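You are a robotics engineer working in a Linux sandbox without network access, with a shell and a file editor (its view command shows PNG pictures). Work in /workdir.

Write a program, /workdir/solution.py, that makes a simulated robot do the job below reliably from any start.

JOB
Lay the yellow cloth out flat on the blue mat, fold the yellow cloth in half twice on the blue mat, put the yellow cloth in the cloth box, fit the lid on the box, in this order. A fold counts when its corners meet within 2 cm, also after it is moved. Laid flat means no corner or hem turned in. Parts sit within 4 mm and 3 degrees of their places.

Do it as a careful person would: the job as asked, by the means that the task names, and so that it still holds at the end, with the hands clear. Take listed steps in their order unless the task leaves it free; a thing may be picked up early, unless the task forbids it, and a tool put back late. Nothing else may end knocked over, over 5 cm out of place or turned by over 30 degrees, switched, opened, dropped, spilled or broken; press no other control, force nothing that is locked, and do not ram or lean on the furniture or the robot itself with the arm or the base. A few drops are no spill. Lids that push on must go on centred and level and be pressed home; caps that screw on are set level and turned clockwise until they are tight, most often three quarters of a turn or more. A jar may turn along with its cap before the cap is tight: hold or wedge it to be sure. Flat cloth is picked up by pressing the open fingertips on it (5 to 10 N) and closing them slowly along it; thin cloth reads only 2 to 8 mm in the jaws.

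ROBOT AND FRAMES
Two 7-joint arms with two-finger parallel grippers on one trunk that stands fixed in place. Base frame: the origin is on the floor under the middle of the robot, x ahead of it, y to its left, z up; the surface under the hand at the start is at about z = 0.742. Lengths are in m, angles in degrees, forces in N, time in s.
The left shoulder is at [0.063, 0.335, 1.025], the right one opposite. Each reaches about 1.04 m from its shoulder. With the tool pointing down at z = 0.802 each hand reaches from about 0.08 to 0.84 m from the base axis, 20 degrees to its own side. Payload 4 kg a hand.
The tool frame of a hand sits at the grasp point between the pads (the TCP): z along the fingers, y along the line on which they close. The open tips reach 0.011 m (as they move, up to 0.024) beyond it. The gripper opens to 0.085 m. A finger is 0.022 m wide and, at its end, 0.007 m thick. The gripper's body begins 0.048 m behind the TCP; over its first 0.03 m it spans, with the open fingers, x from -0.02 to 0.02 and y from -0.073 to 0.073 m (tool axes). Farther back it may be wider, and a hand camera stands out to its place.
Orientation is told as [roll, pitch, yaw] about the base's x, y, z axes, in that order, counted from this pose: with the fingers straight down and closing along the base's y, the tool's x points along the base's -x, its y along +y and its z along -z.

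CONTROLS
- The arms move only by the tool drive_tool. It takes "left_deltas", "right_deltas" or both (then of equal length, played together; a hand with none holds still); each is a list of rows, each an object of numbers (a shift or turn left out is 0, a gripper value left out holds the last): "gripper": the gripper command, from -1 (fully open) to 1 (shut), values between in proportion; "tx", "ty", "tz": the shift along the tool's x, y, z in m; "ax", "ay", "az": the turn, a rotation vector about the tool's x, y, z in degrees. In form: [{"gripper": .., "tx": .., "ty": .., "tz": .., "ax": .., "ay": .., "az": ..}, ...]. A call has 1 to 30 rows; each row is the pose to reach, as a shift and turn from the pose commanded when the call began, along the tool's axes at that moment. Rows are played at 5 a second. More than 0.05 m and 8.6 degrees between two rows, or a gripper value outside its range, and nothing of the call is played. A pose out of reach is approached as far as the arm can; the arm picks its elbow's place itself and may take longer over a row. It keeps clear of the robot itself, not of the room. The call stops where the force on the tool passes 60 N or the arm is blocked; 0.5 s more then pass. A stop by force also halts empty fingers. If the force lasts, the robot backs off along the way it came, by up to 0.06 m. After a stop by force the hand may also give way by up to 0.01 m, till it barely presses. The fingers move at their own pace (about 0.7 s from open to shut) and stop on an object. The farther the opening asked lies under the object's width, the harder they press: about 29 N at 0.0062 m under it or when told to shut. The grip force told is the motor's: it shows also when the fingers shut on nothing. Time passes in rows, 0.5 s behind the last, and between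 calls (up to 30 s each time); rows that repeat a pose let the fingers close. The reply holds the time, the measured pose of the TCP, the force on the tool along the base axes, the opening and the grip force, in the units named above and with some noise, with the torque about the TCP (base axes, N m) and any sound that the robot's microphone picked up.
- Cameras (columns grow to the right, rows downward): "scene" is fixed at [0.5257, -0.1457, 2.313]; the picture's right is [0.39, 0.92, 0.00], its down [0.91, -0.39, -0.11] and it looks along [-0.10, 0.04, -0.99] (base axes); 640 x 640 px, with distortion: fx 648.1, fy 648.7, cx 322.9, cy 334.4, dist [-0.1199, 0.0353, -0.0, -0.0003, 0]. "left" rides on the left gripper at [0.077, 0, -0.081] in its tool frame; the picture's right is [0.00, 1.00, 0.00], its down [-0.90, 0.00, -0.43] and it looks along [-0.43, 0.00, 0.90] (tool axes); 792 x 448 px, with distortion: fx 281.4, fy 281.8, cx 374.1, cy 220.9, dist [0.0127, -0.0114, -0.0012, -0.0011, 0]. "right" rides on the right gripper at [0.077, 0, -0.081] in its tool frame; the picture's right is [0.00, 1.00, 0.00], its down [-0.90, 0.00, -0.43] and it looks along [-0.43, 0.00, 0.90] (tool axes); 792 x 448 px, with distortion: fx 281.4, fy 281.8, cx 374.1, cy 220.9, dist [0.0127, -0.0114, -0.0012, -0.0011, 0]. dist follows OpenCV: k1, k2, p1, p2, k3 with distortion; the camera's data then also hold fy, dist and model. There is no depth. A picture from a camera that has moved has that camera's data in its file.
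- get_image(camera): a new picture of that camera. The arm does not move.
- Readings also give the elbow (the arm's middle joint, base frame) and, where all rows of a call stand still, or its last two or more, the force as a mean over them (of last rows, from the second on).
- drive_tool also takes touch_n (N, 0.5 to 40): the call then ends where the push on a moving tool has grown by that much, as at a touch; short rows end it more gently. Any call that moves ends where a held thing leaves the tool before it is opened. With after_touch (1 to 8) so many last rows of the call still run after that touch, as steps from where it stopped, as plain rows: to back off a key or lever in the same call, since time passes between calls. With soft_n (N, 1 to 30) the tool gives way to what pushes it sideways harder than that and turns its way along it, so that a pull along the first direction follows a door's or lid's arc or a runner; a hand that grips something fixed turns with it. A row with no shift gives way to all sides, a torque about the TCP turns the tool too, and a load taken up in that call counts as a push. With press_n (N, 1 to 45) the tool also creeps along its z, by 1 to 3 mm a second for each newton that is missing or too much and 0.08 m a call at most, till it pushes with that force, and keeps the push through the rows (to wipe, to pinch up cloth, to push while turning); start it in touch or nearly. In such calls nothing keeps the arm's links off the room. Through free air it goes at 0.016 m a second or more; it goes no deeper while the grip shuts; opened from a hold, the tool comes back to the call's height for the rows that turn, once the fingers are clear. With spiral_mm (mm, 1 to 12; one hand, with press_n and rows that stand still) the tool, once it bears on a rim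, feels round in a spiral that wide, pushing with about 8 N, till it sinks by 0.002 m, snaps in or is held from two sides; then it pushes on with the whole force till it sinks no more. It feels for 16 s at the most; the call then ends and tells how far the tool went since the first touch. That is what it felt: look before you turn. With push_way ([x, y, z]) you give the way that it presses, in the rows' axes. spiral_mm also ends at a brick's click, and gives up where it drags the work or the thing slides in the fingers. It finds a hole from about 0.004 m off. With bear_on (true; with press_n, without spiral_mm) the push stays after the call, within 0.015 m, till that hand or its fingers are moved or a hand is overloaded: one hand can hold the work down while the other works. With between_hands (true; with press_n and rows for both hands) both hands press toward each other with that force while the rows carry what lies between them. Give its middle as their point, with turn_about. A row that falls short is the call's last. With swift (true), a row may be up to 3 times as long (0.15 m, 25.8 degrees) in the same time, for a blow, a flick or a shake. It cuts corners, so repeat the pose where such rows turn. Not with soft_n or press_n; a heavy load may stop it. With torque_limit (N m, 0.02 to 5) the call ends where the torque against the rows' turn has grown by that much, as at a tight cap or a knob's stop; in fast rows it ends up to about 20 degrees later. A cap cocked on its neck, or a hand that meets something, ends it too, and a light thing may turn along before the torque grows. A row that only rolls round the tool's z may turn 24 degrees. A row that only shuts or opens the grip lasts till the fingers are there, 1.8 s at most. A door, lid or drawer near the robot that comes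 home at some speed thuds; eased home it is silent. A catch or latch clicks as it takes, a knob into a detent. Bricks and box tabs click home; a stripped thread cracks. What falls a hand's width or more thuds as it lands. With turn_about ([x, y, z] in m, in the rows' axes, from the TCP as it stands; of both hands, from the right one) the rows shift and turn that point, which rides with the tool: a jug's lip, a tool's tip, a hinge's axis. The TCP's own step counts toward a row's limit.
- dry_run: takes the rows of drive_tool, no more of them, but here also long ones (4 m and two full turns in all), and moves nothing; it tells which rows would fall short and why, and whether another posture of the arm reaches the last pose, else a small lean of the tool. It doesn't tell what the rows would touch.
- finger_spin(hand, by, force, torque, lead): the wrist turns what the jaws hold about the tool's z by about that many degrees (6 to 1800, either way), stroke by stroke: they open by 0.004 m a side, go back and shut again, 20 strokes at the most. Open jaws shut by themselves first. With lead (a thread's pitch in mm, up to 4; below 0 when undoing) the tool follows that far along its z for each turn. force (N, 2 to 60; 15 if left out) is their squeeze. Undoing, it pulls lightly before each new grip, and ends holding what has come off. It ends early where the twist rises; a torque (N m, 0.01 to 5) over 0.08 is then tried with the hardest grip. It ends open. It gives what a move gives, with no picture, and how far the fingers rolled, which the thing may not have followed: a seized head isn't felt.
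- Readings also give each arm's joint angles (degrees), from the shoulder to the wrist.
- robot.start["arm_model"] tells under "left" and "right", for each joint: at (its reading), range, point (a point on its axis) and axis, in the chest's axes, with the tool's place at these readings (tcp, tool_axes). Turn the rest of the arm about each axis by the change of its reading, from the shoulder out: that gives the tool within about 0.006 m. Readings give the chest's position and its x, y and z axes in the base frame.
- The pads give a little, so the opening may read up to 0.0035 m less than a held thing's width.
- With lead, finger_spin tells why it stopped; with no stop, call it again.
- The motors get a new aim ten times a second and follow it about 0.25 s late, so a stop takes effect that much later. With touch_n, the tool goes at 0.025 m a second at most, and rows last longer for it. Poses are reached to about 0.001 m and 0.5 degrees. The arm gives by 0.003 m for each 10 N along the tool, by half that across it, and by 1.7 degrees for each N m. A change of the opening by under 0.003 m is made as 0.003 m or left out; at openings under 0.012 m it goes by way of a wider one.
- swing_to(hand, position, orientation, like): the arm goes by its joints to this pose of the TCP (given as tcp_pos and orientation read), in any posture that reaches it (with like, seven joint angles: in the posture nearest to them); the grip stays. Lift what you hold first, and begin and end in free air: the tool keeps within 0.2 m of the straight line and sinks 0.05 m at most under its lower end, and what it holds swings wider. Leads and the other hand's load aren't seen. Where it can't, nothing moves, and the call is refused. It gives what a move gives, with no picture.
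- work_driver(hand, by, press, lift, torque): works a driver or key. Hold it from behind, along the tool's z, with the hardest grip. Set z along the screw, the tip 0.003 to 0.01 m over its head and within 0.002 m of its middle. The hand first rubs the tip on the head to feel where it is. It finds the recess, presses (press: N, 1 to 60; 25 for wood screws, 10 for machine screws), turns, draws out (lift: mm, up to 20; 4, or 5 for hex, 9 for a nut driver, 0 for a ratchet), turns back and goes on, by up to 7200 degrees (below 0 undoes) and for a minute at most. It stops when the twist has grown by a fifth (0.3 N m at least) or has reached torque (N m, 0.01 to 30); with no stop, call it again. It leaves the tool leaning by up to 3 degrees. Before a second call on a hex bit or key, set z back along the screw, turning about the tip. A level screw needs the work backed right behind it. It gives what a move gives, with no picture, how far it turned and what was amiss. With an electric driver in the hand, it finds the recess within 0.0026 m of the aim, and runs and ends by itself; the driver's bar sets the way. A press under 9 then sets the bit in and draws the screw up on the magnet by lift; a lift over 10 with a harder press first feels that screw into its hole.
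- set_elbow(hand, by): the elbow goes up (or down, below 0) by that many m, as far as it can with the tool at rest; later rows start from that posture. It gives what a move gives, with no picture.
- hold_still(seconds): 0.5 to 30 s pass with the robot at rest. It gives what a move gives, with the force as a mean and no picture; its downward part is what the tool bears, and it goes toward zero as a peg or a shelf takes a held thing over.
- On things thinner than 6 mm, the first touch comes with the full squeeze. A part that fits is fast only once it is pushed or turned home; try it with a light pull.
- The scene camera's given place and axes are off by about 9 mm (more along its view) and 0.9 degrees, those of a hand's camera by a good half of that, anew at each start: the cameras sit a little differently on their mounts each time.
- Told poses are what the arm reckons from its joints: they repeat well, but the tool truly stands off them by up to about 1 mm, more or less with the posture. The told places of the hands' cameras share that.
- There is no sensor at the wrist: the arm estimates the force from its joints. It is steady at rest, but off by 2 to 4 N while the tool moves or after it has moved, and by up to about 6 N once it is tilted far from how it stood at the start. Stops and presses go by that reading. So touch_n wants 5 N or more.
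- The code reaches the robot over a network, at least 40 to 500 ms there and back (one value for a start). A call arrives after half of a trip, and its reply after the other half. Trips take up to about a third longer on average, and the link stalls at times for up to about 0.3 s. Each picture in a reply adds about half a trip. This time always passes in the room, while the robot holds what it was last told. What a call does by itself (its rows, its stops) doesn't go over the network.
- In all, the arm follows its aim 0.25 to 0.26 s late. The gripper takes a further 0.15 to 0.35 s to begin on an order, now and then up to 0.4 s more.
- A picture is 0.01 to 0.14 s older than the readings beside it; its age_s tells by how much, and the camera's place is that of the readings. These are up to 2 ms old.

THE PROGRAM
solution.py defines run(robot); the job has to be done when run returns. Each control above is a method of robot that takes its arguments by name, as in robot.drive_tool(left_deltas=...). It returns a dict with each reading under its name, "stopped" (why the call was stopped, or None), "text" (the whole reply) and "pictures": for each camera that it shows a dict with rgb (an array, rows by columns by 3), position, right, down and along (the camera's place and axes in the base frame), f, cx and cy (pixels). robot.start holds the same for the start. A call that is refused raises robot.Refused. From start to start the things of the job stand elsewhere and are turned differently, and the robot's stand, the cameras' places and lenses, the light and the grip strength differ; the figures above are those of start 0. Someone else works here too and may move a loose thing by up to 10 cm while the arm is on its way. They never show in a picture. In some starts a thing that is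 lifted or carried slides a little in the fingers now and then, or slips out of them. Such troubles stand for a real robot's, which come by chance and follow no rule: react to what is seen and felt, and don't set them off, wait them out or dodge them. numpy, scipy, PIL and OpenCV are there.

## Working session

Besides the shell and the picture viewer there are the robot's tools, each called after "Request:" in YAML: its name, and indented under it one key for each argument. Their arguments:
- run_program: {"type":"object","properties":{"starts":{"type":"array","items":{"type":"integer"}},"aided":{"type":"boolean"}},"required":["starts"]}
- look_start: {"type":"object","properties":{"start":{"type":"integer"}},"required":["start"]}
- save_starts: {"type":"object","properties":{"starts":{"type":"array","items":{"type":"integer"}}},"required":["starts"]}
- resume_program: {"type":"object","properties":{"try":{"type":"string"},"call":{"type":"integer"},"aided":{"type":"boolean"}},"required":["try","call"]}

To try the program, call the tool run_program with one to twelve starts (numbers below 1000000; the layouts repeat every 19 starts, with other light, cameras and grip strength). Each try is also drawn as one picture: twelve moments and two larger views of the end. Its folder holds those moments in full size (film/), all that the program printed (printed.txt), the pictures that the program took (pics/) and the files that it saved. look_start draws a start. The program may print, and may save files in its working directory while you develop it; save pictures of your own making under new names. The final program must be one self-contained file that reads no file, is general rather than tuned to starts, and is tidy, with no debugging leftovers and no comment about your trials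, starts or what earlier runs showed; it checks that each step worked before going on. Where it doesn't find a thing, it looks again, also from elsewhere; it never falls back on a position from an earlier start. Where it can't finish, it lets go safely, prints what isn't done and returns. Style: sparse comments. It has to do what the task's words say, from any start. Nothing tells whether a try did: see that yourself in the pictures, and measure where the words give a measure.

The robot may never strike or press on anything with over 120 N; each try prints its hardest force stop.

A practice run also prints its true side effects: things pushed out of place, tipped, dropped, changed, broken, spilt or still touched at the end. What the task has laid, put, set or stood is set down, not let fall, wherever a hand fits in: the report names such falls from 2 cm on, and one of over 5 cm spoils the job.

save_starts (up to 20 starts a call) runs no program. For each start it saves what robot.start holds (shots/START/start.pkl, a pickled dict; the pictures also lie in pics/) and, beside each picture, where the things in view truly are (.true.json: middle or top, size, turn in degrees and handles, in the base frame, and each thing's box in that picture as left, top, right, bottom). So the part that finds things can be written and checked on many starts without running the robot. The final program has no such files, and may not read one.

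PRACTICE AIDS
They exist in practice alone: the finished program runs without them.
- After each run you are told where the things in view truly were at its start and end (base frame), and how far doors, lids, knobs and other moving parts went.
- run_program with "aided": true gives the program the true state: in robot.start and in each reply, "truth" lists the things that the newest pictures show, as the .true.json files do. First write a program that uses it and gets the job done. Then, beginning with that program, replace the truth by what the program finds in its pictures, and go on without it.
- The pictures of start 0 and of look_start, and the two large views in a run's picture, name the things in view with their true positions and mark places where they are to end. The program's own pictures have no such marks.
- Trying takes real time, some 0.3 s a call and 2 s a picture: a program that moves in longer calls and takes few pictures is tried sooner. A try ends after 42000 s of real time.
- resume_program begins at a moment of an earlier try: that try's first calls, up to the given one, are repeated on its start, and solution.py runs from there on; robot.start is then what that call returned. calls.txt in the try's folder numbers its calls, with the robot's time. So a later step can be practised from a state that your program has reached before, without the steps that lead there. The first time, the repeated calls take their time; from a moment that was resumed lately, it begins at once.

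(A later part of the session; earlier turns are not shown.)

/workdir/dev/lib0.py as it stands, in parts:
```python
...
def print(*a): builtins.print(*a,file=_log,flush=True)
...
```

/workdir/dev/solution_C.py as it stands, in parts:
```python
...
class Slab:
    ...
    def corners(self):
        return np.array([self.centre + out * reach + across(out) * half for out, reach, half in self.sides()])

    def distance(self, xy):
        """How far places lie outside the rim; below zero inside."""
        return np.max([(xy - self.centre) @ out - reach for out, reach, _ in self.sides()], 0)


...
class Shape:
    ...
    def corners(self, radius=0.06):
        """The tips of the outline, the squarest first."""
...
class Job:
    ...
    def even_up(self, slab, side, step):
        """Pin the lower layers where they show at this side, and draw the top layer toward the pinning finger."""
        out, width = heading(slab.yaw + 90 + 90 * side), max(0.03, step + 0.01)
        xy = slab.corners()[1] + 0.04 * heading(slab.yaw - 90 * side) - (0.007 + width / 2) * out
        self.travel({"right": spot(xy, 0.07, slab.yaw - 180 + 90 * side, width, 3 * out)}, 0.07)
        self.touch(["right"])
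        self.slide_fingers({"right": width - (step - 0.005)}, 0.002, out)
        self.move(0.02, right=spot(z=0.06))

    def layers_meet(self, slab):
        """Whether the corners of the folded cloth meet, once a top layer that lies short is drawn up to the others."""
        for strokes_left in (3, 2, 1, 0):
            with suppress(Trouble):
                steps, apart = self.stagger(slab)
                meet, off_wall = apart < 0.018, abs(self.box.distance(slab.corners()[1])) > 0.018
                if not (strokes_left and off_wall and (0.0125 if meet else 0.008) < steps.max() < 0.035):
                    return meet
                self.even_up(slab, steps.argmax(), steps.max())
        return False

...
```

View /workdir/loc/rng.png

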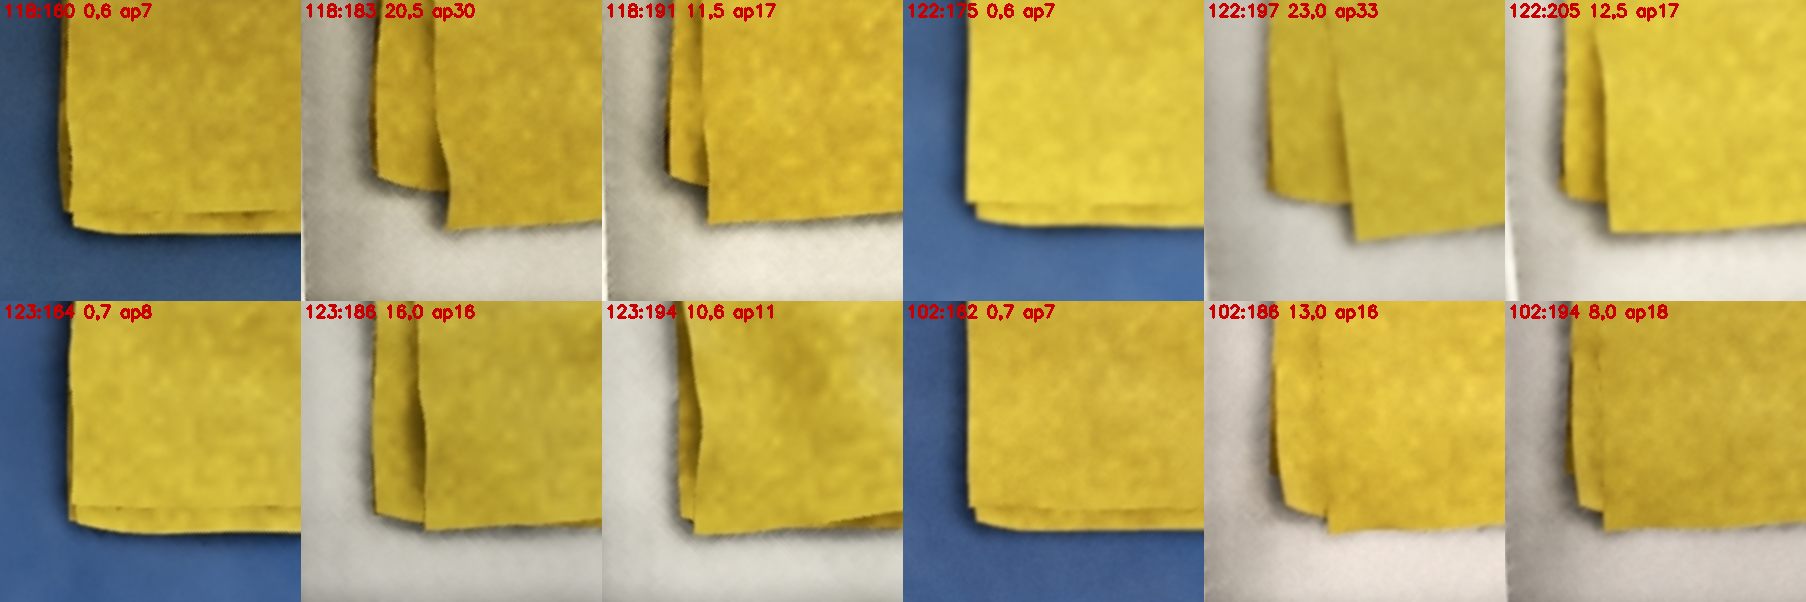

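```bash
cd /workdir; grep -n "def hem_shadows" -A28 src/*.py; grep -n "^def across" -A4 src/*.py; grep -n "^def heading" -A4 src/*.py; grep -n "^def spot" -A10 src/*.py; grep -n "class Slab" -A28 src/*.py; grep -n "def travel" -A40 src/*.py; sed -n 1,45p src/a_base.py
```

```text
src/b_shape.py:10:def hem_shadows(view, start, end, inward, z):
src/b_shape.py-11-    """For each centimetre along an edge of the cloth: how far inward of this line the edge lies,
src/b_shape.py-12-    a row of depths inward of the edge, and how much of a hem's thin shadow shows at each."""
src/b_shape.py-13-    offsets, count = np.arange(-0.02, 0.06, 0.0005), round(norm(end - start) / 0.01)
src/b_shape.py-14-    places = np.linspace(start, end, 10 * count)[:, None] + offsets[:, None] * inward
src/b_shape.py-15-    rgb = view.sample(at_height(places, z))[0].reshape(count, 10, -1, 3).mean(1)
src/b_shape.py-16-    yellow = rgb[..., 0] - rgb[..., 2]
src/b_shape.py-17-    edges = offsets[np.argmax(yellow > 0.6 * np.percentile(yellow, 75, axis=1, keepdims=True), 1)]
src/b_shape.py-18-    depths, red = offsets - edges[:, None], rgb[..., 0] / (np.median(rgb[:, -40:, :1], 1) + 1)
src/b_shape.py-19-    return edges, depths, cv2.morphologyEx(red, cv2.MORPH_BLACKHAT, np.ones((1, 9))) * (depths > 0.0015)
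src/b_shape.py-20-
src/b_shape.py-21-
src/b_shape.py-22-def hem_length(view, middle, inward):
src/b_shape.py-23-    """How far apart the tips of the outermost hem are."""
src/b_shape.py-24-    local = np.mgrid[-0.02:0.03:0.0005, -0.21:0.21:0.0005].T
src/b_shape.py-25-    places = middle + local @ np.array([inward, across(inward)])
src/b_shape.py-26-    cloth = local[is_yellow(view.sample(at_height(places, 0.001))[0]) & (places[..., 0] > TABLE_EDGE + 0.005)]
src/b_shape.py-27-    return sum(side * cloth[np.argmax(cloth @ [-2.5, side]), 1] for side in (1, -1))
src/b_shape.py-28-
src/b_shape.py-29-
src/b_shape.py-30-class Corner:
src/b_shape.py-31-    """A tip of the outline: its place, the way into the cloth, and how square it is."""
src/b_shape.py-32-
src/b_shape.py-33-    def __init__(self, xy, inward, score):
src/b_shape.py-34-        self.xy, self.inward, self.score = xy, inward, score
src/b_shape.py-35-
src/b_shape.py-36-
src/b_shape.py-37-class Shape:
src/b_shape.py-38-    """The cloth's outline on the mat."""
src/a_base.py:67:def across(v):
src/a_base.py-68-    return np.stack([-v[..., 1], v[..., 0]], -1)
src/a_base.py-69-
src/a_base.py-70-
src/a_base.py-71-def wrap(angle, period):
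src/a_base.py:51:def heading(degrees):
src/a_base.py-52-    return np.array([np.cos(np.radians(degrees)), np.sin(np.radians(degrees))])
src/a_base.py-53-
src/a_base.py-54-
src/a_base.py-55-def bearing(v):
src/a_base.py:102:def spot(xy=None, z=None, yaw=None, grip=None, tilt=None):
src/a_base.py-103-    """A waypoint; what is left out stays. tilt: degrees that the wrist leans toward x and y."""
src/a_base.py-104-    nan = np.nan
src/a_base.py-105-    return np.array([*((nan, nan) if xy is None else xy[:2]), nan if z is None else z, nan if yaw is None else yaw,
src/a_base.py-106-                     *((nan, nan) if tilt is None else tilt), nan if grip is None else grip], float)
src/a_base.py-107-
src/a_base.py-108-
src/a_base.py-109-def finger_shortfall(width):
src/a_base.py-110-    """How much less far the tips reach at this opening than when shut."""
src/a_base.py-111-    return np.interp(width, [0, 0.02, 0.03, 0.04, 0.06, OPEN], [0, 0.0002, 0.0007, 0.0016, 0.005, 0.013])
src/a_base.py-112-
src/a_base.py:402:class Slab:
src/a_base.py-403-    """A level rectangle with upright sides from foot to top."""
src/a_base.py-404-
src/a_base.py-405-    def __init__(self, centre, yaw, size, foot, top):
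src/a_base.py-406-        self.centre, self.yaw, self.size = np.array(centre, float), float(yaw), np.ones(2) * size
src/a_base.py-407-        self.foot, self.top = foot, top
src/a_base.py-408-
src/a_base.py-409-    def sides(self):
src/a_base.py-410-        for k in range(4):
src/a_base.py-411-            yield heading(self.yaw + 90 * k), self.size[k % 2] / 2, self.size[1 - k % 2] / 2
src/a_base.py-412-
src/a_base.py-413-    def corners(self):
src/a_base.py-414-        return np.array([self.centre + out * reach + across(out) * half for out, reach, half in self.sides()])
src/a_base.py-415-
src/a_base.py-416-    def distance(self, xy):
src/a_base.py-417-        """How far places lie outside the rim; below zero inside."""
src/a_base.py-418-        return np.max([(xy - self.centre) @ out - reach for out, reach, _ in self.sides()], 0)
src/a_base.py-419-
src/a_base.py-420-
src/a_base.py-421-def best_rectangle(grid, share, size, yaws, allowed=True):
src/a_base.py-422-    """Centre, yaw and score of the rectangle that best covers the share and ends where it ends."""
src/a_base.py-423-    signed = np.nan_to_num(2 * share - 1).astype(np.float32)
src/a_base.py-424-    radius = int((np.hypot(*size) / 2 + 0.04) / grid.cell)
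src/a_base.py-425-    offsets = np.stack(np.mgrid[-radius:radius + 1, -radius:radius + 1], -1) * grid.cell
src/a_base.py-426-    best = (None, 0.0, -1.0)
src/a_base.py-427-    for yaw in yaws:
src/a_base.py-428-        beyond = np.maximum(abs(offsets @ heading(yaw)) - size[0] / 2, abs(offsets @ heading(yaw + 90)) - size[1] / 2)
src/a_base.py-429-        inside, ring = (beyond < 0) & (beyond > -0.03), (beyond > 0) & (beyond < 0.03)
src/a_base.py-430-        kernel = (inside / inside.sum() - ring / ring.sum()) / 4 + (beyond < 0) / (beyond < 0).sum() / 2
src/c_job.py:51:    def travel(self, goals, z=0.09):
src/c_job.py-52-        """Take hands through free air to new places, one after the other where they would come close."""
src/c_job.py-53-        arms = self.arms
src/c_job.py-54-        start = {h: np.where(np.arange(7) == 2, max(z, at[2]), at) for h, at in arms.at.items()}
src/c_job.py-55-        end = {h: np.where(np.isnan(goals[h]), start[h], goals[h]) if h in goals else start[h] for h in HANDS}
src/c_job.py-56-        plans = [[start, end]] + [[start, {**start, h: end[h]}, end] for h in HANDS]
src/c_job.py-57-        plan = max(plans, key=lambda stages: min(0.03, *(arms.clearance({h: a[h] + u * (b[h] - a[h]) for h in HANDS})
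src/c_job.py-58-                                                         for a, b in zip(stages, stages[1:]) for u in np.linspace(0.1, 0.9, 9))))
src/c_job.py-59-        self.move(**{h: [stage[h] for stage in plan] for h in goals})
src/c_job.py-60-
src/c_job.py-61-    def viewpoint(self, hand, xy, z=0.3):
src/c_job.py-62-        return spot(xy, z, self.easy_yaw(hand, np.array(xy), 10), OPEN, (0, 0))
src/c_job.py-63-
src/c_job.py-64-    def park(self, hand):
src/c_job.py-65-        self.travel({hand: self.viewpoint(hand, (-0.1, 0.43 * SIDE[hand]))})
src/c_job.py-66-
src/c_job.py-67-    def stand_clear(self):
src/c_job.py-68-        for hand in HANDS:
src/c_job.py-69-            with suppress(Trouble):
src/c_job.py-70-                self.park(hand)
src/c_job.py-71-
src/c_job.py-72-    # ------------------------------------------------------------ getting ready
src/c_job.py-73-
src/c_job.py-74-    def get_ready(self):
src/c_job.py-75-        arms = self.arms
src/c_job.py-76-        with suppress(Trouble):
src/c_job.py-77-            self.move(**{h: spot(self.frame.from_base(arms.shoulder[h] + [0.32, -0.02 * SIDE[h], 0]), 0.31, grip=OPEN) for h in HANDS})
src/c_job.py-78-        for hand in HANDS:
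src/c_job.py-79-            arms.swing_home(hand)
src/c_job.py-80-        views = [self.look(h) for h in HANDS]
src/c_job.py-81-        self.find_mat(views)
src/c_job.py-82-        self.find_box_and_lid()
src/c_job.py-83-        views += self.calibrate()
src/c_job.py-84-        self.refine_mat(views)
src/c_job.py-85-
src/c_job.py-86-    def find_mat(self, views):
src/c_job.py-87-        mat = locate_mat(views) or locate_mat(views + [self.look("scene")])
src/c_job.py-88-        if mat is None:
src/c_job.py-89-            raise Trouble("the mat is not in sight")
src/c_job.py-90-        self.frame.shift(mat.centre, mat.yaw)
src/c_job.py-91-        self.refine_mat(views)
"""Lay the cloth flat, fold it twice, put it in its box and fit the lid.

Places are in the mat's frame: origin at its middle, x away from the robot, y to the left,
z the height over the mat. A hand's place is that of its closed fingertips.
"""
import re
from collections import namedtuple
from contextlib import suppress
from itertools import permutations, product

import cv2
import numpy as np
from scipy.optimize import least_squares
from scipy.spatial.transform import Rotation

HANDS = ("left", "right")
SIDE = {"left": 1, "right": -1}
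OTHER = {"left": "right", "right": "left"}

TABLE_Z = 0.742
MAT = (0.487, 1.02)
TABLE_EDGE = -MAT[0] / 2
CLOTH = 0.355
BOX, BOX_HEIGHT = 0.25, 0.045
LID, LID_HEIGHT, LID_PLUG = 0.254, 0.010, 0.006
SIGN_X, SIGN_TOP = 0.195, 0.38

TIP, FINGER = 0.025, 0.022
WRIST = 0.335
UPPER_ARM, FOREARM = 0.421, 0.314
OPEN = 0.085
DOWN = np.diag([-1.0, 1.0, -1.0])

# Balls that cover wrist, knuckles and camera: x, y, z in the tool's frame, and radius.
HULL = np.array([(0, 0, z, 0.046) for z in (-0.1, -0.15, -0.2, -0.25, -0.3)] + [(0, y, -0.06, 0.024) for y in (-0.05, 0, 0.05)]
                + [(0.082, y, -0.095, 0.023) for y in (-0.022, 0, 0.022)])


class Trouble(Exception):
    """A step did not work; it may be tried again."""


class Slipped(Trouble):
    """Something has left the fingers."""
```

```bash
cd /workdir; timeout 40 python3 dev/stag.py $(cd runs; ls -d 105_* 103_start10[3,5-9] 103_start11[0,1,3]) 2>&1 | grep " ap" | awk -F: '{a[$1]=a[$1]" | "$2} END{for(k in a) print k a[k]}' | sort; ls runs/105_start118; grep -n "PATIENCE" -B3 -A2 src/*.py | head -50; grep -n "time" src/dbg.py | head; sed -n 1,30p src/dbg.py
```

```text
103 | 362 21,5 ap31 | 370 15,4 ap21 | 378 13,2 ap18 | 386 12,0 ap16 | 408 12,6 ap18
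105 | 158 0,12 ap12 | 175 0,11 ap11 | 195 0,4 ap4
106 | 369 19,4 ap26 | 377 10,5 ap15 | 399 30,0 ap37 | 407 15,2 ap18 | 415 12,0 ap18
107 | 239 3,12 ap16 | 261 0,6 ap6
108 | 520 5,7 ap17 | 542 0,0 ap6
109 | 212 0,12 ap12 | 234 0,9 ap9
110 | 195 0,10 ap10 | 217 16,0 ap16 | 225 10,0 ap10
111 | 168 0,5 ap6 | 191 0,0 ap3
113 | 416 0,17 ap28 | 424 0,10 ap18 | 432 0,9 ap18 | 454 0,10 ap10
114 | 155 10,4 ap15 | 172 9,5 ap13 | 188 9,5 ap14 | 210 13,3 ap20 | 218 9,0 ap14
115 | 238 8,3 ap8 | 261 6,5 ap8
116 | 188 7,0 ap7 | 210 0,0 ap1
117 | 232 10,7 ap14 | 249 18,6 ap18 | 257 11,5 ap11 | 277 13,2 ap16 | 285 12,7 ap15
118 | 160 0,6 ap7 | 183 20,5 ap30 | 191 11,5 ap17
119 | 185 0,10 ap10 | 207 0,9 ap9
120 | 55 18,40 ap43 | 189 3,7 ap13 | 212 0,5 ap14
121 | 236 0,14 ap14 | 244 0,8 ap8 | 266 0,9 ap14
122 | 175 0,6 ap7 | 197 23,0 ap33 | 205 12,5 ap17
123 | 164 0,7 ap8 | 186 16,0 ap16 | 194 10,6 ap11
124 | 218 0,10 ap10 | 240 0,18 ap18 | 248 2,8 ap8
125 | 192 0,7 ap7 | 215 0,7 ap7
calls.txt
film
film.png
pics
printed.txt
solution.py
state.json
src/c_job.py-6-KNOB_HEIGHT, KNOB_GRIP = 0.038, 0.017
src/c_job.py-7-FROM_HEM, PINCH, RELIEF, STRIP = 0.016, 0.041, 0.004, 0.0085
src/c_job.py-8-FAR_HEM = 0.135
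src/c_job.py:9:PATIENCE = 2700  # seconds, after which the cloth is not laid out anew
src/c_job.py-10-STEPS = ("laying the cloth flat", "the first fold", "the second fold", "putting the cloth in the box", "fitting the lid")
src/c_job.py-11-
--
src/e_spread.py-127-    def spread(self, shape):
src/e_spread.py-128-        """Work on the cloth till it lies flat."""
src/e_spread.py-129-        lays = strokes = 0
src/e_spread.py:130:        while self.arms.reply["clock"] < PATIENCE:
src/e_spread.py-131-            ears, halved = [], not lays and shape.about_folded(1, 0.03)
src/e_spread.py-132-            if shape.about_folded(0, 0.03):
2:import sys as _sys, contextlib as _cl, time as _time, json as _json, traceback as _tb
38:            if _N[0] > _LIMIT[0]: raise RuntimeError("call limit")

import sys as _sys, contextlib as _cl, time as _time, json as _json, traceback as _tb
_log = open("log.txt", "w")
_T = {}
_N = [0]
_LIMIT = [620]
def dbg(*a):
    print(*[np.round(x, 4).tolist() if isinstance(x, (np.ndarray, float)) else x for x in a], file=_log, flush=True)
@_cl.contextmanager
def suppress(*kinds):
    try: yield
    except kinds as e: dbg("TROUBLE (suppressed)", e)
def dbg_note(reply):
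    for t in reply.get("truth") or []:
        _T[t["name"] + (" top" if "top" in t and t["name"] != "blue mat" else "")] = t
def dbg_move(arms, track, options):
    r = arms.reply
    for h in track:
        dbg(f"    #{_N[0]} t={r['clock']:.1f} {h[0]}", arms.tip(h), "err %.4f" % norm(arms.measured(h)[0] - arms.aim[h][0]), "yaw %.0f" % arms.at[h][3],
            "F", np.round(arms.force(h), 1), "w", r[h + "_grip_width"], r[h + "_grasp_force"], "q", np.round(r[h + "_joint angles"]).astype(int).tolist(), (r["stopped"] or "")[:110])
    extra = [l for l in r["text"].split("\n") if "sound" in l or "reach" in l or "heard" in l]
    if extra: dbg("    !!", extra)
def dbg_truth(frame, what="yellow cloth"):
    t = _T.get(what)
    if t is None: return None
    if what == "yellow cloth":
        k = frame.from_base(np.array(t["own_corners"]))
        dbg("  TRUE cloth", np.round(k, 3), "open", t["lies_open"], "top %.3f" % (t["top_z"] - TABLE_Z), "gaps", [int(1000 * d) for d in sorted(norm(k[i] - k[j]) for i in range(4) for j in range(i)) if d < 0.12]); return k
    c = frame.from_base(np.array(t.get("centre", t.get("top"))))
    dbg("  TRUE", what, c, "yaw %.1f" % wrap(t["yaw"] - bearing(frame.axes[:, 0]), 90), "tilt", t.get("tilt")); return c
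```

```bash
cd /workdir; python3 - <<'E'
import sys; sys.path.insert(0,'dev'); from ed import *
sub(F,"max(0.03, step + 0.01)","max(0.03, step + 0.012)")
sub(F,"- (0.007 + width / 2) * out","- (0.006 + width / 2) * out")
sub(F,"width - (step - 0.005)","width - (step - 0.003)")
sub(F,"""                meet, off_wall = apart < 0.018, abs(self.box.distance(slab.corners()[1])) > 0.018
                if not (strokes_left and off_wall and (0.0125 if meet else 0.008) < steps.max() < 0.035):
                    return meet
""","""                off_wall = abs(self.box.distance(slab.corners()[1])) > 0.018
                if not (strokes_left and off_wall and (0.0125 if apart < 0.014 else 0.008) < steps.max() < 0.035):
                    return apart < 0.018
""")
E
python3 build.py --final && cp solution.py dev/solution_D.py && diff dev/solution_C.py dev/solution_D.py; grep -n "except Exception\|except:\|dbg\|DBG" solution.py; grep -n "robot\b" solution.py | head -20
cat >> solution.py <<'E'


import time as _time
_run = run


class _Timed:
    def __init__(self, robot):
        self._robot, self._t0, self.start, self.Refused = robot, _time.monotonic(), robot.start, robot.Refused

    def __getattr__(self, name):
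        def call(*a, **k):
            reply = getattr(self._robot, name)(*a, **k)
            wall, clock = _time.monotonic() - self._t0, reply.get("clock") or 0
            if wall > 2850 or clock > (640 if wall < 1.5 * clock else 800):
                raise RuntimeError(f"practice cut off: wall {wall:.0f} s, clock {clock:.0f} s")
            return reply
        return call


def run(robot):
    _run(_Timed(robot))
E
python3 - <<'E'
import solution as s
class R:
    start={}; 
    class Refused(Exception): pass
    def drive_tool(self,**k): return {"clock":3.0}
    def dry_run(self,**k): return {"text":""}
t=s._Timed(R()); print(t.drive_tool(a=1), t.dry_run(), t.Refused)
E
```

```text
1521 lines
1277,1278c1277,1278
<         out, width = heading(slab.yaw + 90 + 90 * side), max(0.03, step + 0.01)
<         xy = slab.corners()[1] + 0.04 * heading(slab.yaw - 90 * side) - (0.007 + width / 2) * out
---
>         out, width = heading(slab.yaw + 90 + 90 * side), max(0.03, step + 0.012)
>         xy = slab.corners()[1] + 0.04 * heading(slab.yaw - 90 * side) - (0.006 + width / 2) * out
1281c1281
<         self.slide_fingers({"right": width - (step - 0.005)}, 0.002, out)
---
>         self.slide_fingers({"right": width - (step - 0.003)}, 0.002, out)
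1289,1291c1289,1291
<                 meet, off_wall = apart < 0.018, abs(self.box.distance(slab.corners()[1])) > 0.018
<                 if not (strokes_left and off_wall and (0.0125 if meet else 0.008) < steps.max() < 0.035):
<                     return meet
---
>                 off_wall = abs(self.box.distance(slab.corners()[1])) > 0.018
>                 if not (strokes_left and off_wall and (0.0125 if apart < 0.014 else 0.008) < steps.max() < 0.035):
>                     return apart < 0.018
3:Places are in the mat's frame: origin at its middle, x away from the robot, y to the left,
115:    def __init__(self, robot, frame):
116:        self.robot, self.frame, self.reply = robot, frame, robot.start
117:        chest = np.array(robot.start["chest position"])
118:        self.shoulder = {h: chest + robot.start["arm_model"][h]["point"][1] for h in HANDS}
274:            self.reply = self.robot.drive_tool(**rows, **options)
275:        except self.robot.Refused as refusal:
291:        self.reply = self.robot.drive_tool(**{hand + "_deltas": [{"tz": 0.0}] * 3}, press_n=9, spiral_mm=5)
298:        self.reply = self.robot.swing_to(hand=hand, position=[float(v) for v in position],
710:    def __init__(self, robot):
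711:        self.robot, self.frame = robot, Frame()
712:        self.arms = Arms(robot, self.frame)
720:        picture = self.robot.get_image(camera=camera)["pictures"][camera]
823:                    with suppress(self.robot.Refused):
1514:def run(robot):
1515:    job = Job(robot)
1518:    except (Trouble, robot.Refused) as trouble:
{'clock': 3.0} {'text': ''} <class '__main__.R.Refused'>
```

Request:
run_program:
  starts: [126,127,128,129,130,131,132,133,134,135]

```text
start 126: the program ran to its end; ended at 462 s after 240 calls; force stops 0; side effects: none; picture: runs/106_start126/film.png
truly, at the start (base frame, m): yellow cloth middle [0.636, 0.013, 0.762], its own corners [[0.592, 0.039, 0.743], [0.527, -0.019, 0.751], [0.628, -0.054, 0.743], [0.736, 0.151, 0.743]], 27% lying open; blue mat top [0.575, 0.044, 0.742], turned 178.0 degrees; cloth box top [0.514, -0.298, 0.746], turned -92.0 degrees; box lid middle [0.633, 0.344, 0.761], turned 72.0 degrees; cloth box middle [0.514, -0.298, 0.764], turned -92.0 degrees
truly, at the end (base frame, m): yellow cloth middle [0.514, -0.291, 0.749], its own corners [[0.436, -0.197, 0.751], [0.44, -0.204, 0.747], [0.445, -0.2, 0.747], [0.428, -0.201, 0.747]], 27% lying open; blue mat top [0.575, 0.044, 0.742], turned 178.0 degrees; cloth box top [0.514, -0.298, 0.746], turned -92.0 degrees; box lid middle [0.514, -0.298, 0.799], turned 88.0 degrees; cloth box middle [0.514, -0.298, 0.764], turned -92.0 degrees; flanged steel tube middle [0.567, 0.696, 0.77], turned -92.0 degrees; short steel stub middle [0.487, 0.694, 0.758], turned -92.0 degrees; small copper blank middle [0.67, 0.674, 0.77], turned -2.0 degrees; bronze bellows middle [0.58, 0.771, 0.777], turned -92.0 degrees; small copper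 blank middle [0.672, 0.717, 0.77], turned -2.0 degrees; large steel blank middle [0.674, 0.761, 0.777], turned -2.0 degrees

start 127: the program crashed; ended at 549 s after 248 calls; force stops 0; side effects: viewport cloth is still touched; picture: runs/106_start127/film.png
truly, at the start (base frame, m): yellow cloth middle [0.54, -0.103, 0.763], its own corners [[0.51, -0.076, 0.743], [0.449, -0.159, 0.749], [0.548, -0.187, 0.743], [0.647, 0.018, 0.744]], 23% lying open; blue mat top [0.552, -0.031, 0.742], turned 176.0 degrees; cloth box top [0.48, -0.371, 0.746], turned -94.0 degrees; box lid middle [0.605, 0.268, 0.761], turned -114.0 degrees; cloth box middle [0.48, -0.371, 0.764], turned -94.0 degrees
truly, at the end (base frame, m): yellow cloth middle [0.437, -0.006, 0.854], its own corners [[0.48, 0.18, 0.874], [0.473, -0.138, 0.824], [0.448, -0.131, 0.865], [0.464, 0.164, 0.897]], 19% lying open; blue mat top [0.552, -0.031, 0.742], turned 176.0 degrees; cloth box top [0.48, -0.371, 0.746], turned -94.0 degrees; box lid middle [0.504, 0.405, 0.761], turned -94.0 degrees; cloth box middle [0.48, -0.371, 0.764], turned -94.0 degrees
Traceback (most recent call last):
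  File "solution.py", line 1543, in run
    _run(_Timed(robot))
    ~~~~^^^^^^^^^^^^^^^
  File "solution.py", line 1517, in run
    job.work()
    ~~~~~~~~^^
  File "solution.py", line 1509, in work
    self.pack_cloth()
    ~~~~~~~~~~~~~~~^^
  File "solution.py", line 1492, in pack_cloth
    shape = self.spread(shape)
  File "solution.py", line 1143, in spread
    self.open_out(shape)
    ~~~~~~~~~~~~~^^^^^^^
  File "solution.py", line 1051, in open_out
    return self.lay()
           ~~~~~~~~^^
  File "solution.py", line 1019, in lay
    whole = gap > 0.24 and self.covers((0.065, self.middle - 0.14), (0.105, self.middle + 0.14))
                           ~~~~~~~~~~~^^^^^^^^^^^^^^^^^^^^^^^^^^^^^^^^^^^^^^^^^^^^^^^^^^^^^^^^^^
  File "solution.py", line 1024, in covers
    share = Grid(low, high, 0.004).share([self.look(h) for h in HANDS], is_yellow)
                                          ~~~~~~~~~^^^
  File "solution.py", line 720, in look
    picture = self.robot.get_image(camera=camera)["pictures"][camera]
              ~~~~~~~~~~~~~~~~~~~~^^^^^^^^^^^^^^^
  File "solution.py", line 1537, in call
    raise RuntimeError(f"practice cut off: wall {wall:.0f} s, clock {clock:.0f} s")
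RuntimeError: practice cut off: wall 2850 s, clock 0 s

start 128: the program crashed; ended at 801 s after 422 calls; force stops 0; side effects: none; picture: runs/106_start128/film.png
truly, at the start (base frame, m): yellow cloth middle [0.558, -0.072, 0.765], its own corners [[0.532, -0.048, 0.742], [0.47, -0.13, 0.751], [0.571, -0.126, 0.759], [0.689, 0.025, 0.745]], 22% lying open; blue mat top [0.543, -0.043, 0.742], turned -179.0 degrees; cloth box top [0.504, -0.388, 0.746], turned -89.0 degrees; box lid middle [0.577, 0.323, 0.761], turned -31.0 degrees; cloth box middle [0.504, -0.388, 0.764], turned -89.0 degrees
truly, at the end (base frame, m): yellow cloth middle [0.519, -0.026, 0.746], its own corners [[0.42, 0.033, 0.743], [0.421, 0.038, 0.747], [0.422, 0.044, 0.748], [0.424, 0.042, 0.749]], 25% lying open; blue mat top [0.543, -0.043, 0.742], turned -179.0 degrees; cloth box top [0.504, -0.388, 0.746], turned -89.0 degrees; box lid middle [0.453, 0.387, 0.761], turned 1.0 degrees; flanged steel tube middle [0.491, 0.607, 0.77], turned -89.0 degrees; short steel stub middle [0.411, 0.6, 0.758], turned -89.0 degrees; small copper blank middle [0.595, 0.591, 0.77], turned 1.0 degrees; flanged steel tube middle [0.419, 0.675, 0.77], turned -89.0 degrees; small copper blank middle [0.594, 0.635, 0.77], turned 1.0 degrees; bronze bellows middle [0.499, 0.682, 0.777], turned -89.0 degrees; cloth box middle [0.504, -0.388, 0.764], turned -89.0 degrees; large steel blank middle [0.593, 0.679, 0.777], turned 1.0 degrees
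Traceback (most recent call last):
  File "solution.py", line 1543, in run
    _run(_Timed(robot))
    ~~~~^^^^^^^^^^^^^^^
  File "solution.py", line 1517, in run
    job.work()
    ~~~~~~~~^^
  File "solution.py", line 1509, in work
    self.pack_cloth()
    ~~~~~~~~~~~~~~~^^
  File "solution.py", line 1490, in pack_cloth
    if not shape.folded(folds) or folds == 2 and not self.layers_meet(shape.rectangle()):
                                                     ~~~~~~~~~~~~~~~~^^^^^^^^^^^^^^^^^^^
  File "solution.py", line 1288, in layers_meet
    steps, apart = self.stagger(slab)
                   ~~~~~~~~~~~~^^^^^^
  File "solution.py", line 1262, in stagger
    self.park("left")
    ~~~~~~~~~^^^^^^^^
  File "solution.py", line 751, in park
    self.travel({hand: self.viewpoint(hand, (-0.1, 0.43 * SIDE[hand]))})
    ~~~~~~~~~~~^^^^^^^^^^^^^^^^^^^^^^^^^^^^^^^^^^^^^^^^^^^^^^^^^^^^^^^^^
  File "solution.py", line 745, in travel
    self.move(**{h: [stage[h] for stage in plan] for h in goals})
    ~~~~~~~~~^^^^^^^^^^^^^^^^^^^^^^^^^^^^^^^^^^^^^^^^^^^^^^^^^^^^
  File "solution.py", line 732, in move
    self.arms.move(paths, step)
    ~~~~~~~~~~~~~~^^^^^^^^^^^^^
  File "solution.py", line 233, in move
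    stopped, played = self.play({h: [row[h] for row in rows[:30]] for h in paths}, options), 30
                      ~~~~~~~~~^^^^^^^^^^^^^^^^^^^^^^^^^^^^^^^^^^^^^^^^^^^^^^^^^^^^^^^^^^^^
  File "solution.py", line 274, in play
    self.reply = self.robot.drive_tool(**rows, **options)
                 ~~~~~~~~~~~~~~~~~~~~~^^^^^^^^^^^^^^^^^^^
  File "solution.py", line 1537, in call
    raise RuntimeError(f"practice cut off: wall {wall:.0f} s, clock {clock:.0f} s")
RuntimeError: practice cut off: wall 2788 s, clock 801 s

start 129: the program ran to its end; ended at 589 s after 299 calls; force stops 0; side effects: none; picture: runs/106_start129/film.png
truly, at the start (base frame, m): yellow cloth middle [0.584, 0.149, 0.761], its own corners [[0.544, 0.167, 0.743], [0.504, 0.07, 0.75], [0.607, 0.08, 0.743], [0.63, 0.296, 0.753]], 30% lying open; blue mat top [0.592, 0.09, 0.742], turned -174.0 degrees; cloth box top [0.582, -0.257, 0.746], turned -84.0 degrees; box lid middle [0.589, 0.398, 0.761], turned 151.0 degrees; cloth box middle [0.582, -0.257, 0.764], turned -84.0 degrees
truly, at the end (base frame, m): yellow cloth middle [0.578, -0.249, 0.749], its own corners [[0.487, -0.177, 0.747], [0.487, -0.17, 0.747], [0.483, -0.175, 0.749], [0.487, -0.177, 0.751]], 26% lying open; blue mat top [0.592, 0.09, 0.742], turned -174.0 degrees; cloth box top [0.582, -0.257, 0.746], turned -84.0 degrees; box lid middle [0.583, -0.256, 0.799], turned -174.0 degrees; cloth box middle [0.582, -0.257, 0.764], turned -84.0 degrees; flanged steel tube middle [0.486, 0.734, 0.77], turned -84.0 degrees; short steel stub middle [0.407, 0.72, 0.758], turned -84.0 degrees; small copper blank middle [0.591, 0.727, 0.77], turned 6.0 degrees; flanged steel tube middle [0.409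, 0.796, 0.77], turned -84.0 degrees; bronze bellows middle [0.488, 0.81, 0.777], turned -84.0 degrees; small copper blank middle [0.587, 0.771, 0.77], turned 6.0 degrees; large steel blank middle [0.582, 0.815, 0.777], turned 6.0 degrees

start 130: the program ran to its end; ended at 582 s after 311 calls; force stops 0; side effects: none; picture: runs/106_start130/film.png
truly, at the start (base frame, m): yellow cloth middle [0.583, 0.064, 0.76], its own corners [[0.541, 0.092, 0.743], [0.497, -0.011, 0.768], [0.575, -0.011, 0.743], [0.711, 0.192, 0.743]], 31% lying open; blue mat top [0.609, 0.085, 0.742], turned -177.0 degrees; cloth box top [0.582, -0.261, 0.746], turned -87.0 degrees; box lid middle [0.606, 0.395, 0.761], turned 53.0 degrees; cloth box middle [0.582, -0.261, 0.764], turned -87.0 degrees
truly, at the end (base frame, m): yellow cloth middle [0.577, -0.262, 0.749], its own corners [[0.497, -0.176, 0.748], [0.497, -0.18, 0.747], [0.492, -0.176, 0.752], [0.49, -0.176, 0.751]], 26% lying open; blue mat top [0.609, 0.085, 0.742], turned -177.0 degrees; cloth box top [0.582, -0.261, 0.746], turned -87.0 degrees; box lid middle [0.583, -0.261, 0.799], turned 93.0 degrees; cloth box middle [0.582, -0.261, 0.764], turned -87.0 degrees; flanged steel tube middle [0.535, 0.733, 0.77], turned -87.0 degrees; short steel stub middle [0.455, 0.723, 0.758], turned -87.0 degrees; small copper blank middle [0.639, 0.721, 0.77], turned 3.0 degrees; flanged steel tube middle [0.461, 0.799, 0.77], turned -87.0 degrees; bronze bellows middle [0.54, 0.808, 0.777], turned -87.0 degrees; small copper blank middle [0.637, 0.765, 0.77], turned 3.0 degrees; large steel blank middle [0.634, 0.809, 0.777], turned 3.0 degrees

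start 131: the program ran to its end; ended at 451 s after 240 calls; force stops 0; side effects: none; picture: runs/106_start131/film.png
truly, at the start (base frame, m): yellow cloth middle [0.505, -0.055, 0.764], its own corners [[0.456, -0.028, 0.743], [0.415, -0.111, 0.744], [0.534, -0.126, 0.743], [0.62, 0.073, 0.772]], 22% lying open; blue mat top [0.529, -0.013, 0.742], turned -176.0 degrees; cloth box top [0.505, -0.36, 0.746], turned -86.0 degrees; box lid middle [0.519, 0.345, 0.761], turned -169.0 degrees; cloth box middle [0.505, -0.36, 0.764], turned -86.0 degrees
truly, at the end (base frame, m): yellow cloth middle [0.492, -0.358, 0.748], its own corners [[0.395, -0.279, 0.749], [0.401, -0.279, 0.748], [0.402, -0.288, 0.747], [0.394, -0.288, 0.749]], 26% lying open; blue mat top [0.529, -0.013, 0.742], turned -176.0 degrees; cloth box top [0.505, -0.36, 0.746], turned -86.0 degrees; box lid middle [0.507, -0.36, 0.799], turned -176.0 degrees; cloth box middle [0.505, -0.36, 0.764], turned -86.0 degrees; flanged steel tube middle [0.452, 0.634, 0.77], turned -86.0 degrees; short steel stub middle [0.373, 0.624, 0.758], turned -86.0 degrees; small copper blank middle [0.557, 0.623, 0.77], turned 4.0 degrees; bronze bellows middle [0.458, 0.71, 0.777], turned -86.0 degrees; small copper blank middle [0.554, 0.667, 0.77], turned 4.0 degrees; large steel blank middle [0.551, 0.711, 0.777], turned 4.0 degrees

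start 132: the program ran to its end; ended at 525 s after 232 calls; force stops 0; side effects: none; picture: runs/106_start132/film.png
truly, at the start (base frame, m): yellow cloth middle [0.586, 0.094, 0.761], its own corners [[0.549, 0.105, 0.743], [0.524, 0.006, 0.754], [0.63, 0.02, 0.749], [0.628, 0.256, 0.746]], 23% lying open; blue mat top [0.596, 0.051, 0.742], turned -177.0 degrees; cloth box top [0.569, -0.296, 0.746], turned -87.0 degrees; box lid middle [0.553, 0.419, 0.761], turned -119.0 degrees; cloth box middle [0.569, -0.296, 0.764], turned -87.0 degrees
truly, at the end (base frame, m): yellow cloth middle [0.566, -0.281, 0.749], its own corners [[0.479, -0.2, 0.752], [0.477, -0.208, 0.747], [0.475, -0.202, 0.747], [0.473, -0.201, 0.749]], 26% lying open; blue mat top [0.596, 0.051, 0.742], turned -177.0 degrees; cloth box top [0.569, -0.289, 0.746], turned -87.0 degrees; box lid middle [0.57, -0.287, 0.799], turned -87.0 degrees; cloth box middle [0.569, -0.289, 0.764], turned -87.0 degrees; flanged steel tube middle [0.524, 0.699, 0.77], turned -87.0 degrees; short steel stub middle [0.444, 0.689, 0.758], turned -87.0 degrees; small copper blank middle [0.629, 0.686, 0.77], turned 3.0 degrees; flanged steel tube middle [0.45, 0.765, 0.77], turned -87.0 degrees; bronze bellows middle [0.53, 0.774, 0.777], turned -87.0 degrees; small copper blank middle [0.626, 0.73, 0.77], turned 3.0 degrees; large steel blank middle [0.624, 0.774, 0.777], turned 3.0 degrees

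start 133: the program crashed; ended at 546 s after 241 calls; force stops 0; side effects: viewport cloth is still touched; picture: runs/106_start133/film.png
truly, at the start (base frame, m): yellow cloth middle [0.453, -0.203, 0.761], its own corners [[0.423, -0.176, 0.743], [0.344, -0.227, 0.75], [0.434, -0.273, 0.743], [0.575, -0.105, 0.743]], 25% lying open; blue mat top [0.453, -0.121, 0.742], turned 178.0 degrees; cloth box top [0.396, -0.464, 0.746], turned -92.0 degrees; box lid middle [0.485, 0.258, 0.761], turned -78.0 degrees; cloth box middle [0.396, -0.464, 0.764], turned -92.0 degrees
truly, at the end (base frame, m): yellow cloth middle [0.281, -0.118, 0.75], its own corners [[0.275, 0.116, 0.743], [0.318, -0.21, 0.767], [0.364, -0.32, 0.748], [0.326, -0.163, 0.753]], 27% lying open; blue mat top [0.453, -0.121, 0.742], turned 178.0 degrees; cloth box top [0.396, -0.464, 0.746], turned -92.0 degrees; box lid middle [0.387, 0.312, 0.761], turned -92.0 degrees; cloth box middle [0.396, -0.464, 0.764], turned -92.0 degrees
Traceback (most recent call last):
  File "solution.py", line 1543, in run
    _run(_Timed(robot))
    ~~~~^^^^^^^^^^^^^^^
  File "solution.py", line 1517, in run
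    job.work()
    ~~~~~~~~^^
  File "solution.py", line 1509, in work
    self.pack_cloth()
    ~~~~~~~~~~~~~~~^^
  File "solution.py", line 1492, in pack_cloth
    shape = self.spread(shape)
  File "solution.py", line 1143, in spread
    self.open_out(shape)
    ~~~~~~~~~~~~~^^^^^^^
  File "solution.py", line 1043, in open_out
    self.pinch({"left": corner}, {"left": hold})
    ~~~~~~~~~~^^^^^^^^^^^^^^^^^^^^^^^^^^^^^^^^^^
  File "solution.py", line 933, in pinch
    empty = self.pinch_here(corners, 0.0025 + 0.0007 * attempt)
  File "solution.py", line 903, in pinch_here
    self.slide_fingers(dict.fromkeys(hands, 0), press, still, inward)
    ~~~~~~~~~~~~~~~~~~^^^^^^^^^^^^^^^^^^^^^^^^^^^^^^^^^^^^^^^^^^^^^^^
  File "solution.py", line 895, in slide_fingers
    self.move(**paths)
    ~~~~~~~~~^^^^^^^^^
  File "solution.py", line 732, in move
    self.arms.move(paths, step)
    ~~~~~~~~~~~~~~^^^^^^^^^^^^^
  File "solution.py", line 233, in move
    stopped, played = self.play({h: [row[h] for row in rows[:30]] for h in paths}, options), 30
                      ~~~~~~~~~^^^^^^^^^^^^^^^^^^^^^^^^^^^^^^^^^^^^^^^^^^^^^^^^^^^^^^^^^^^^
  File "solution.py", line 274, in play
    self.reply = self.robot.drive_tool(**rows, **options)
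                 ~~~~~~~~~~~~~~~~~~~~~^^^^^^^^^^^^^^^^^^^
  File "solution.py", line 1537, in call
    raise RuntimeError(f"practice cut off: wall {wall:.0f} s, clock {clock:.0f} s")
RuntimeError: practice cut off: wall 2850 s, clock 546 s

start 134: the program ran to its end; ended at 515 s after 247 calls; force stops 0; side effects: none; picture: runs/106_start134/film.png
truly, at the start (base frame, m): yellow cloth middle [0.502, -0.035, 0.761], its own corners [[0.467, -0.006, 0.743], [0.407, -0.074, 0.745], [0.493, -0.112, 0.743], [0.623, 0.081, 0.743]], 27% lying open; blue mat top [0.556, -0.048, 0.742], turned -174.0 degrees; cloth box top [0.543, -0.396, 0.746], turned -84.0 degrees; box lid middle [0.572, 0.291, 0.761], turned 13.0 degrees; cloth box middle [0.543, -0.396, 0.764], turned -84.0 degrees
truly, at the end (base frame, m): yellow cloth middle [0.54, -0.388, 0.749], its own corners [[0.449, -0.311, 0.752], [0.448, -0.315, 0.747], [0.446, -0.31, 0.748], [0.445, -0.312, 0.75]], 26% lying open; blue mat top [0.556, -0.048, 0.742], turned -174.0 degrees; cloth box top [0.543, -0.396, 0.746], turned -84.0 degrees; box lid middle [0.542, -0.397, 0.799], turned 6.0 degrees; cloth box middle [0.543, -0.396, 0.764], turned -84.0 degrees; flanged steel tube middle [0.456, 0.596, 0.77], turned -84.0 degrees; short steel stub middle [0.377, 0.583, 0.758], turned -84.0 degrees; small copper blank middle [0.561, 0.588, 0.77], turned 6.0 degrees; flanged steel tube middle [0.379, 0.659, 0.77], turned -84.0 degrees; bronze bellows middle [0.458, 0.672, 0.777], turned -84.0 degrees; small copper blank middle [0.557, 0.632, 0.77], turned 6.0 degrees; large steel blank middle [0.552, 0.676, 0.777], turned 6.0 degrees

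start 135: the program ran to its end; ended at 511 s after 304 calls; force stops 0; side effects: none; picture: runs/106_start135/film.png
truly, at the start (base frame, m): yellow cloth middle [0.472, -0.063, 0.759], its own corners [[0.447, -0.051, 0.743], [0.395, -0.132, 0.749], [0.512, -0.124, 0.743], [0.536, 0.069, 0.743]], 26% lying open; blue mat top [0.538, -0.014, 0.742], turned 179.0 degrees; cloth box top [0.486, -0.358, 0.746], turned -91.0 degrees; box lid middle [0.523, 0.299, 0.761], turned -30.0 degrees; cloth box middle [0.486, -0.358, 0.764], turned -91.0 degrees
truly, at the end (base frame, m): yellow cloth middle [0.479, -0.349, 0.749], its own corners [[0.394, -0.274, 0.747], [0.393, -0.267, 0.748], [0.387, -0.268, 0.748], [0.393, -0.268, 0.75]], 27% lying open; blue mat top [0.538, -0.014, 0.742], turned 179.0 degrees; cloth box top [0.487, -0.358, 0.746], turned -91.0 degrees; box lid middle [0.486, -0.359, 0.799], turned -1.0 degrees; cloth box middle [0.487, -0.358, 0.764], turned -91.0 degrees; flanged steel tube middle [0.511, 0.637, 0.77], turned -91.0 degrees; short steel stub middle [0.431, 0.633, 0.758], turned -91.0 degrees; small copper blank middle [0.615, 0.618, 0.77], turned -1.0 degrees; flanged steel tube middle [0.442, 0.708, 0.77], turned -91.0 degrees; bronze bellows middle [0.522, 0.712, 0.777], turned -91.0 degrees; small copper blank middle [0.615, 0.662, 0.77], turned -1.0 degrees; large steel blank middle [0.616, 0.706, 0.777], turned -1.0 degrees
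```

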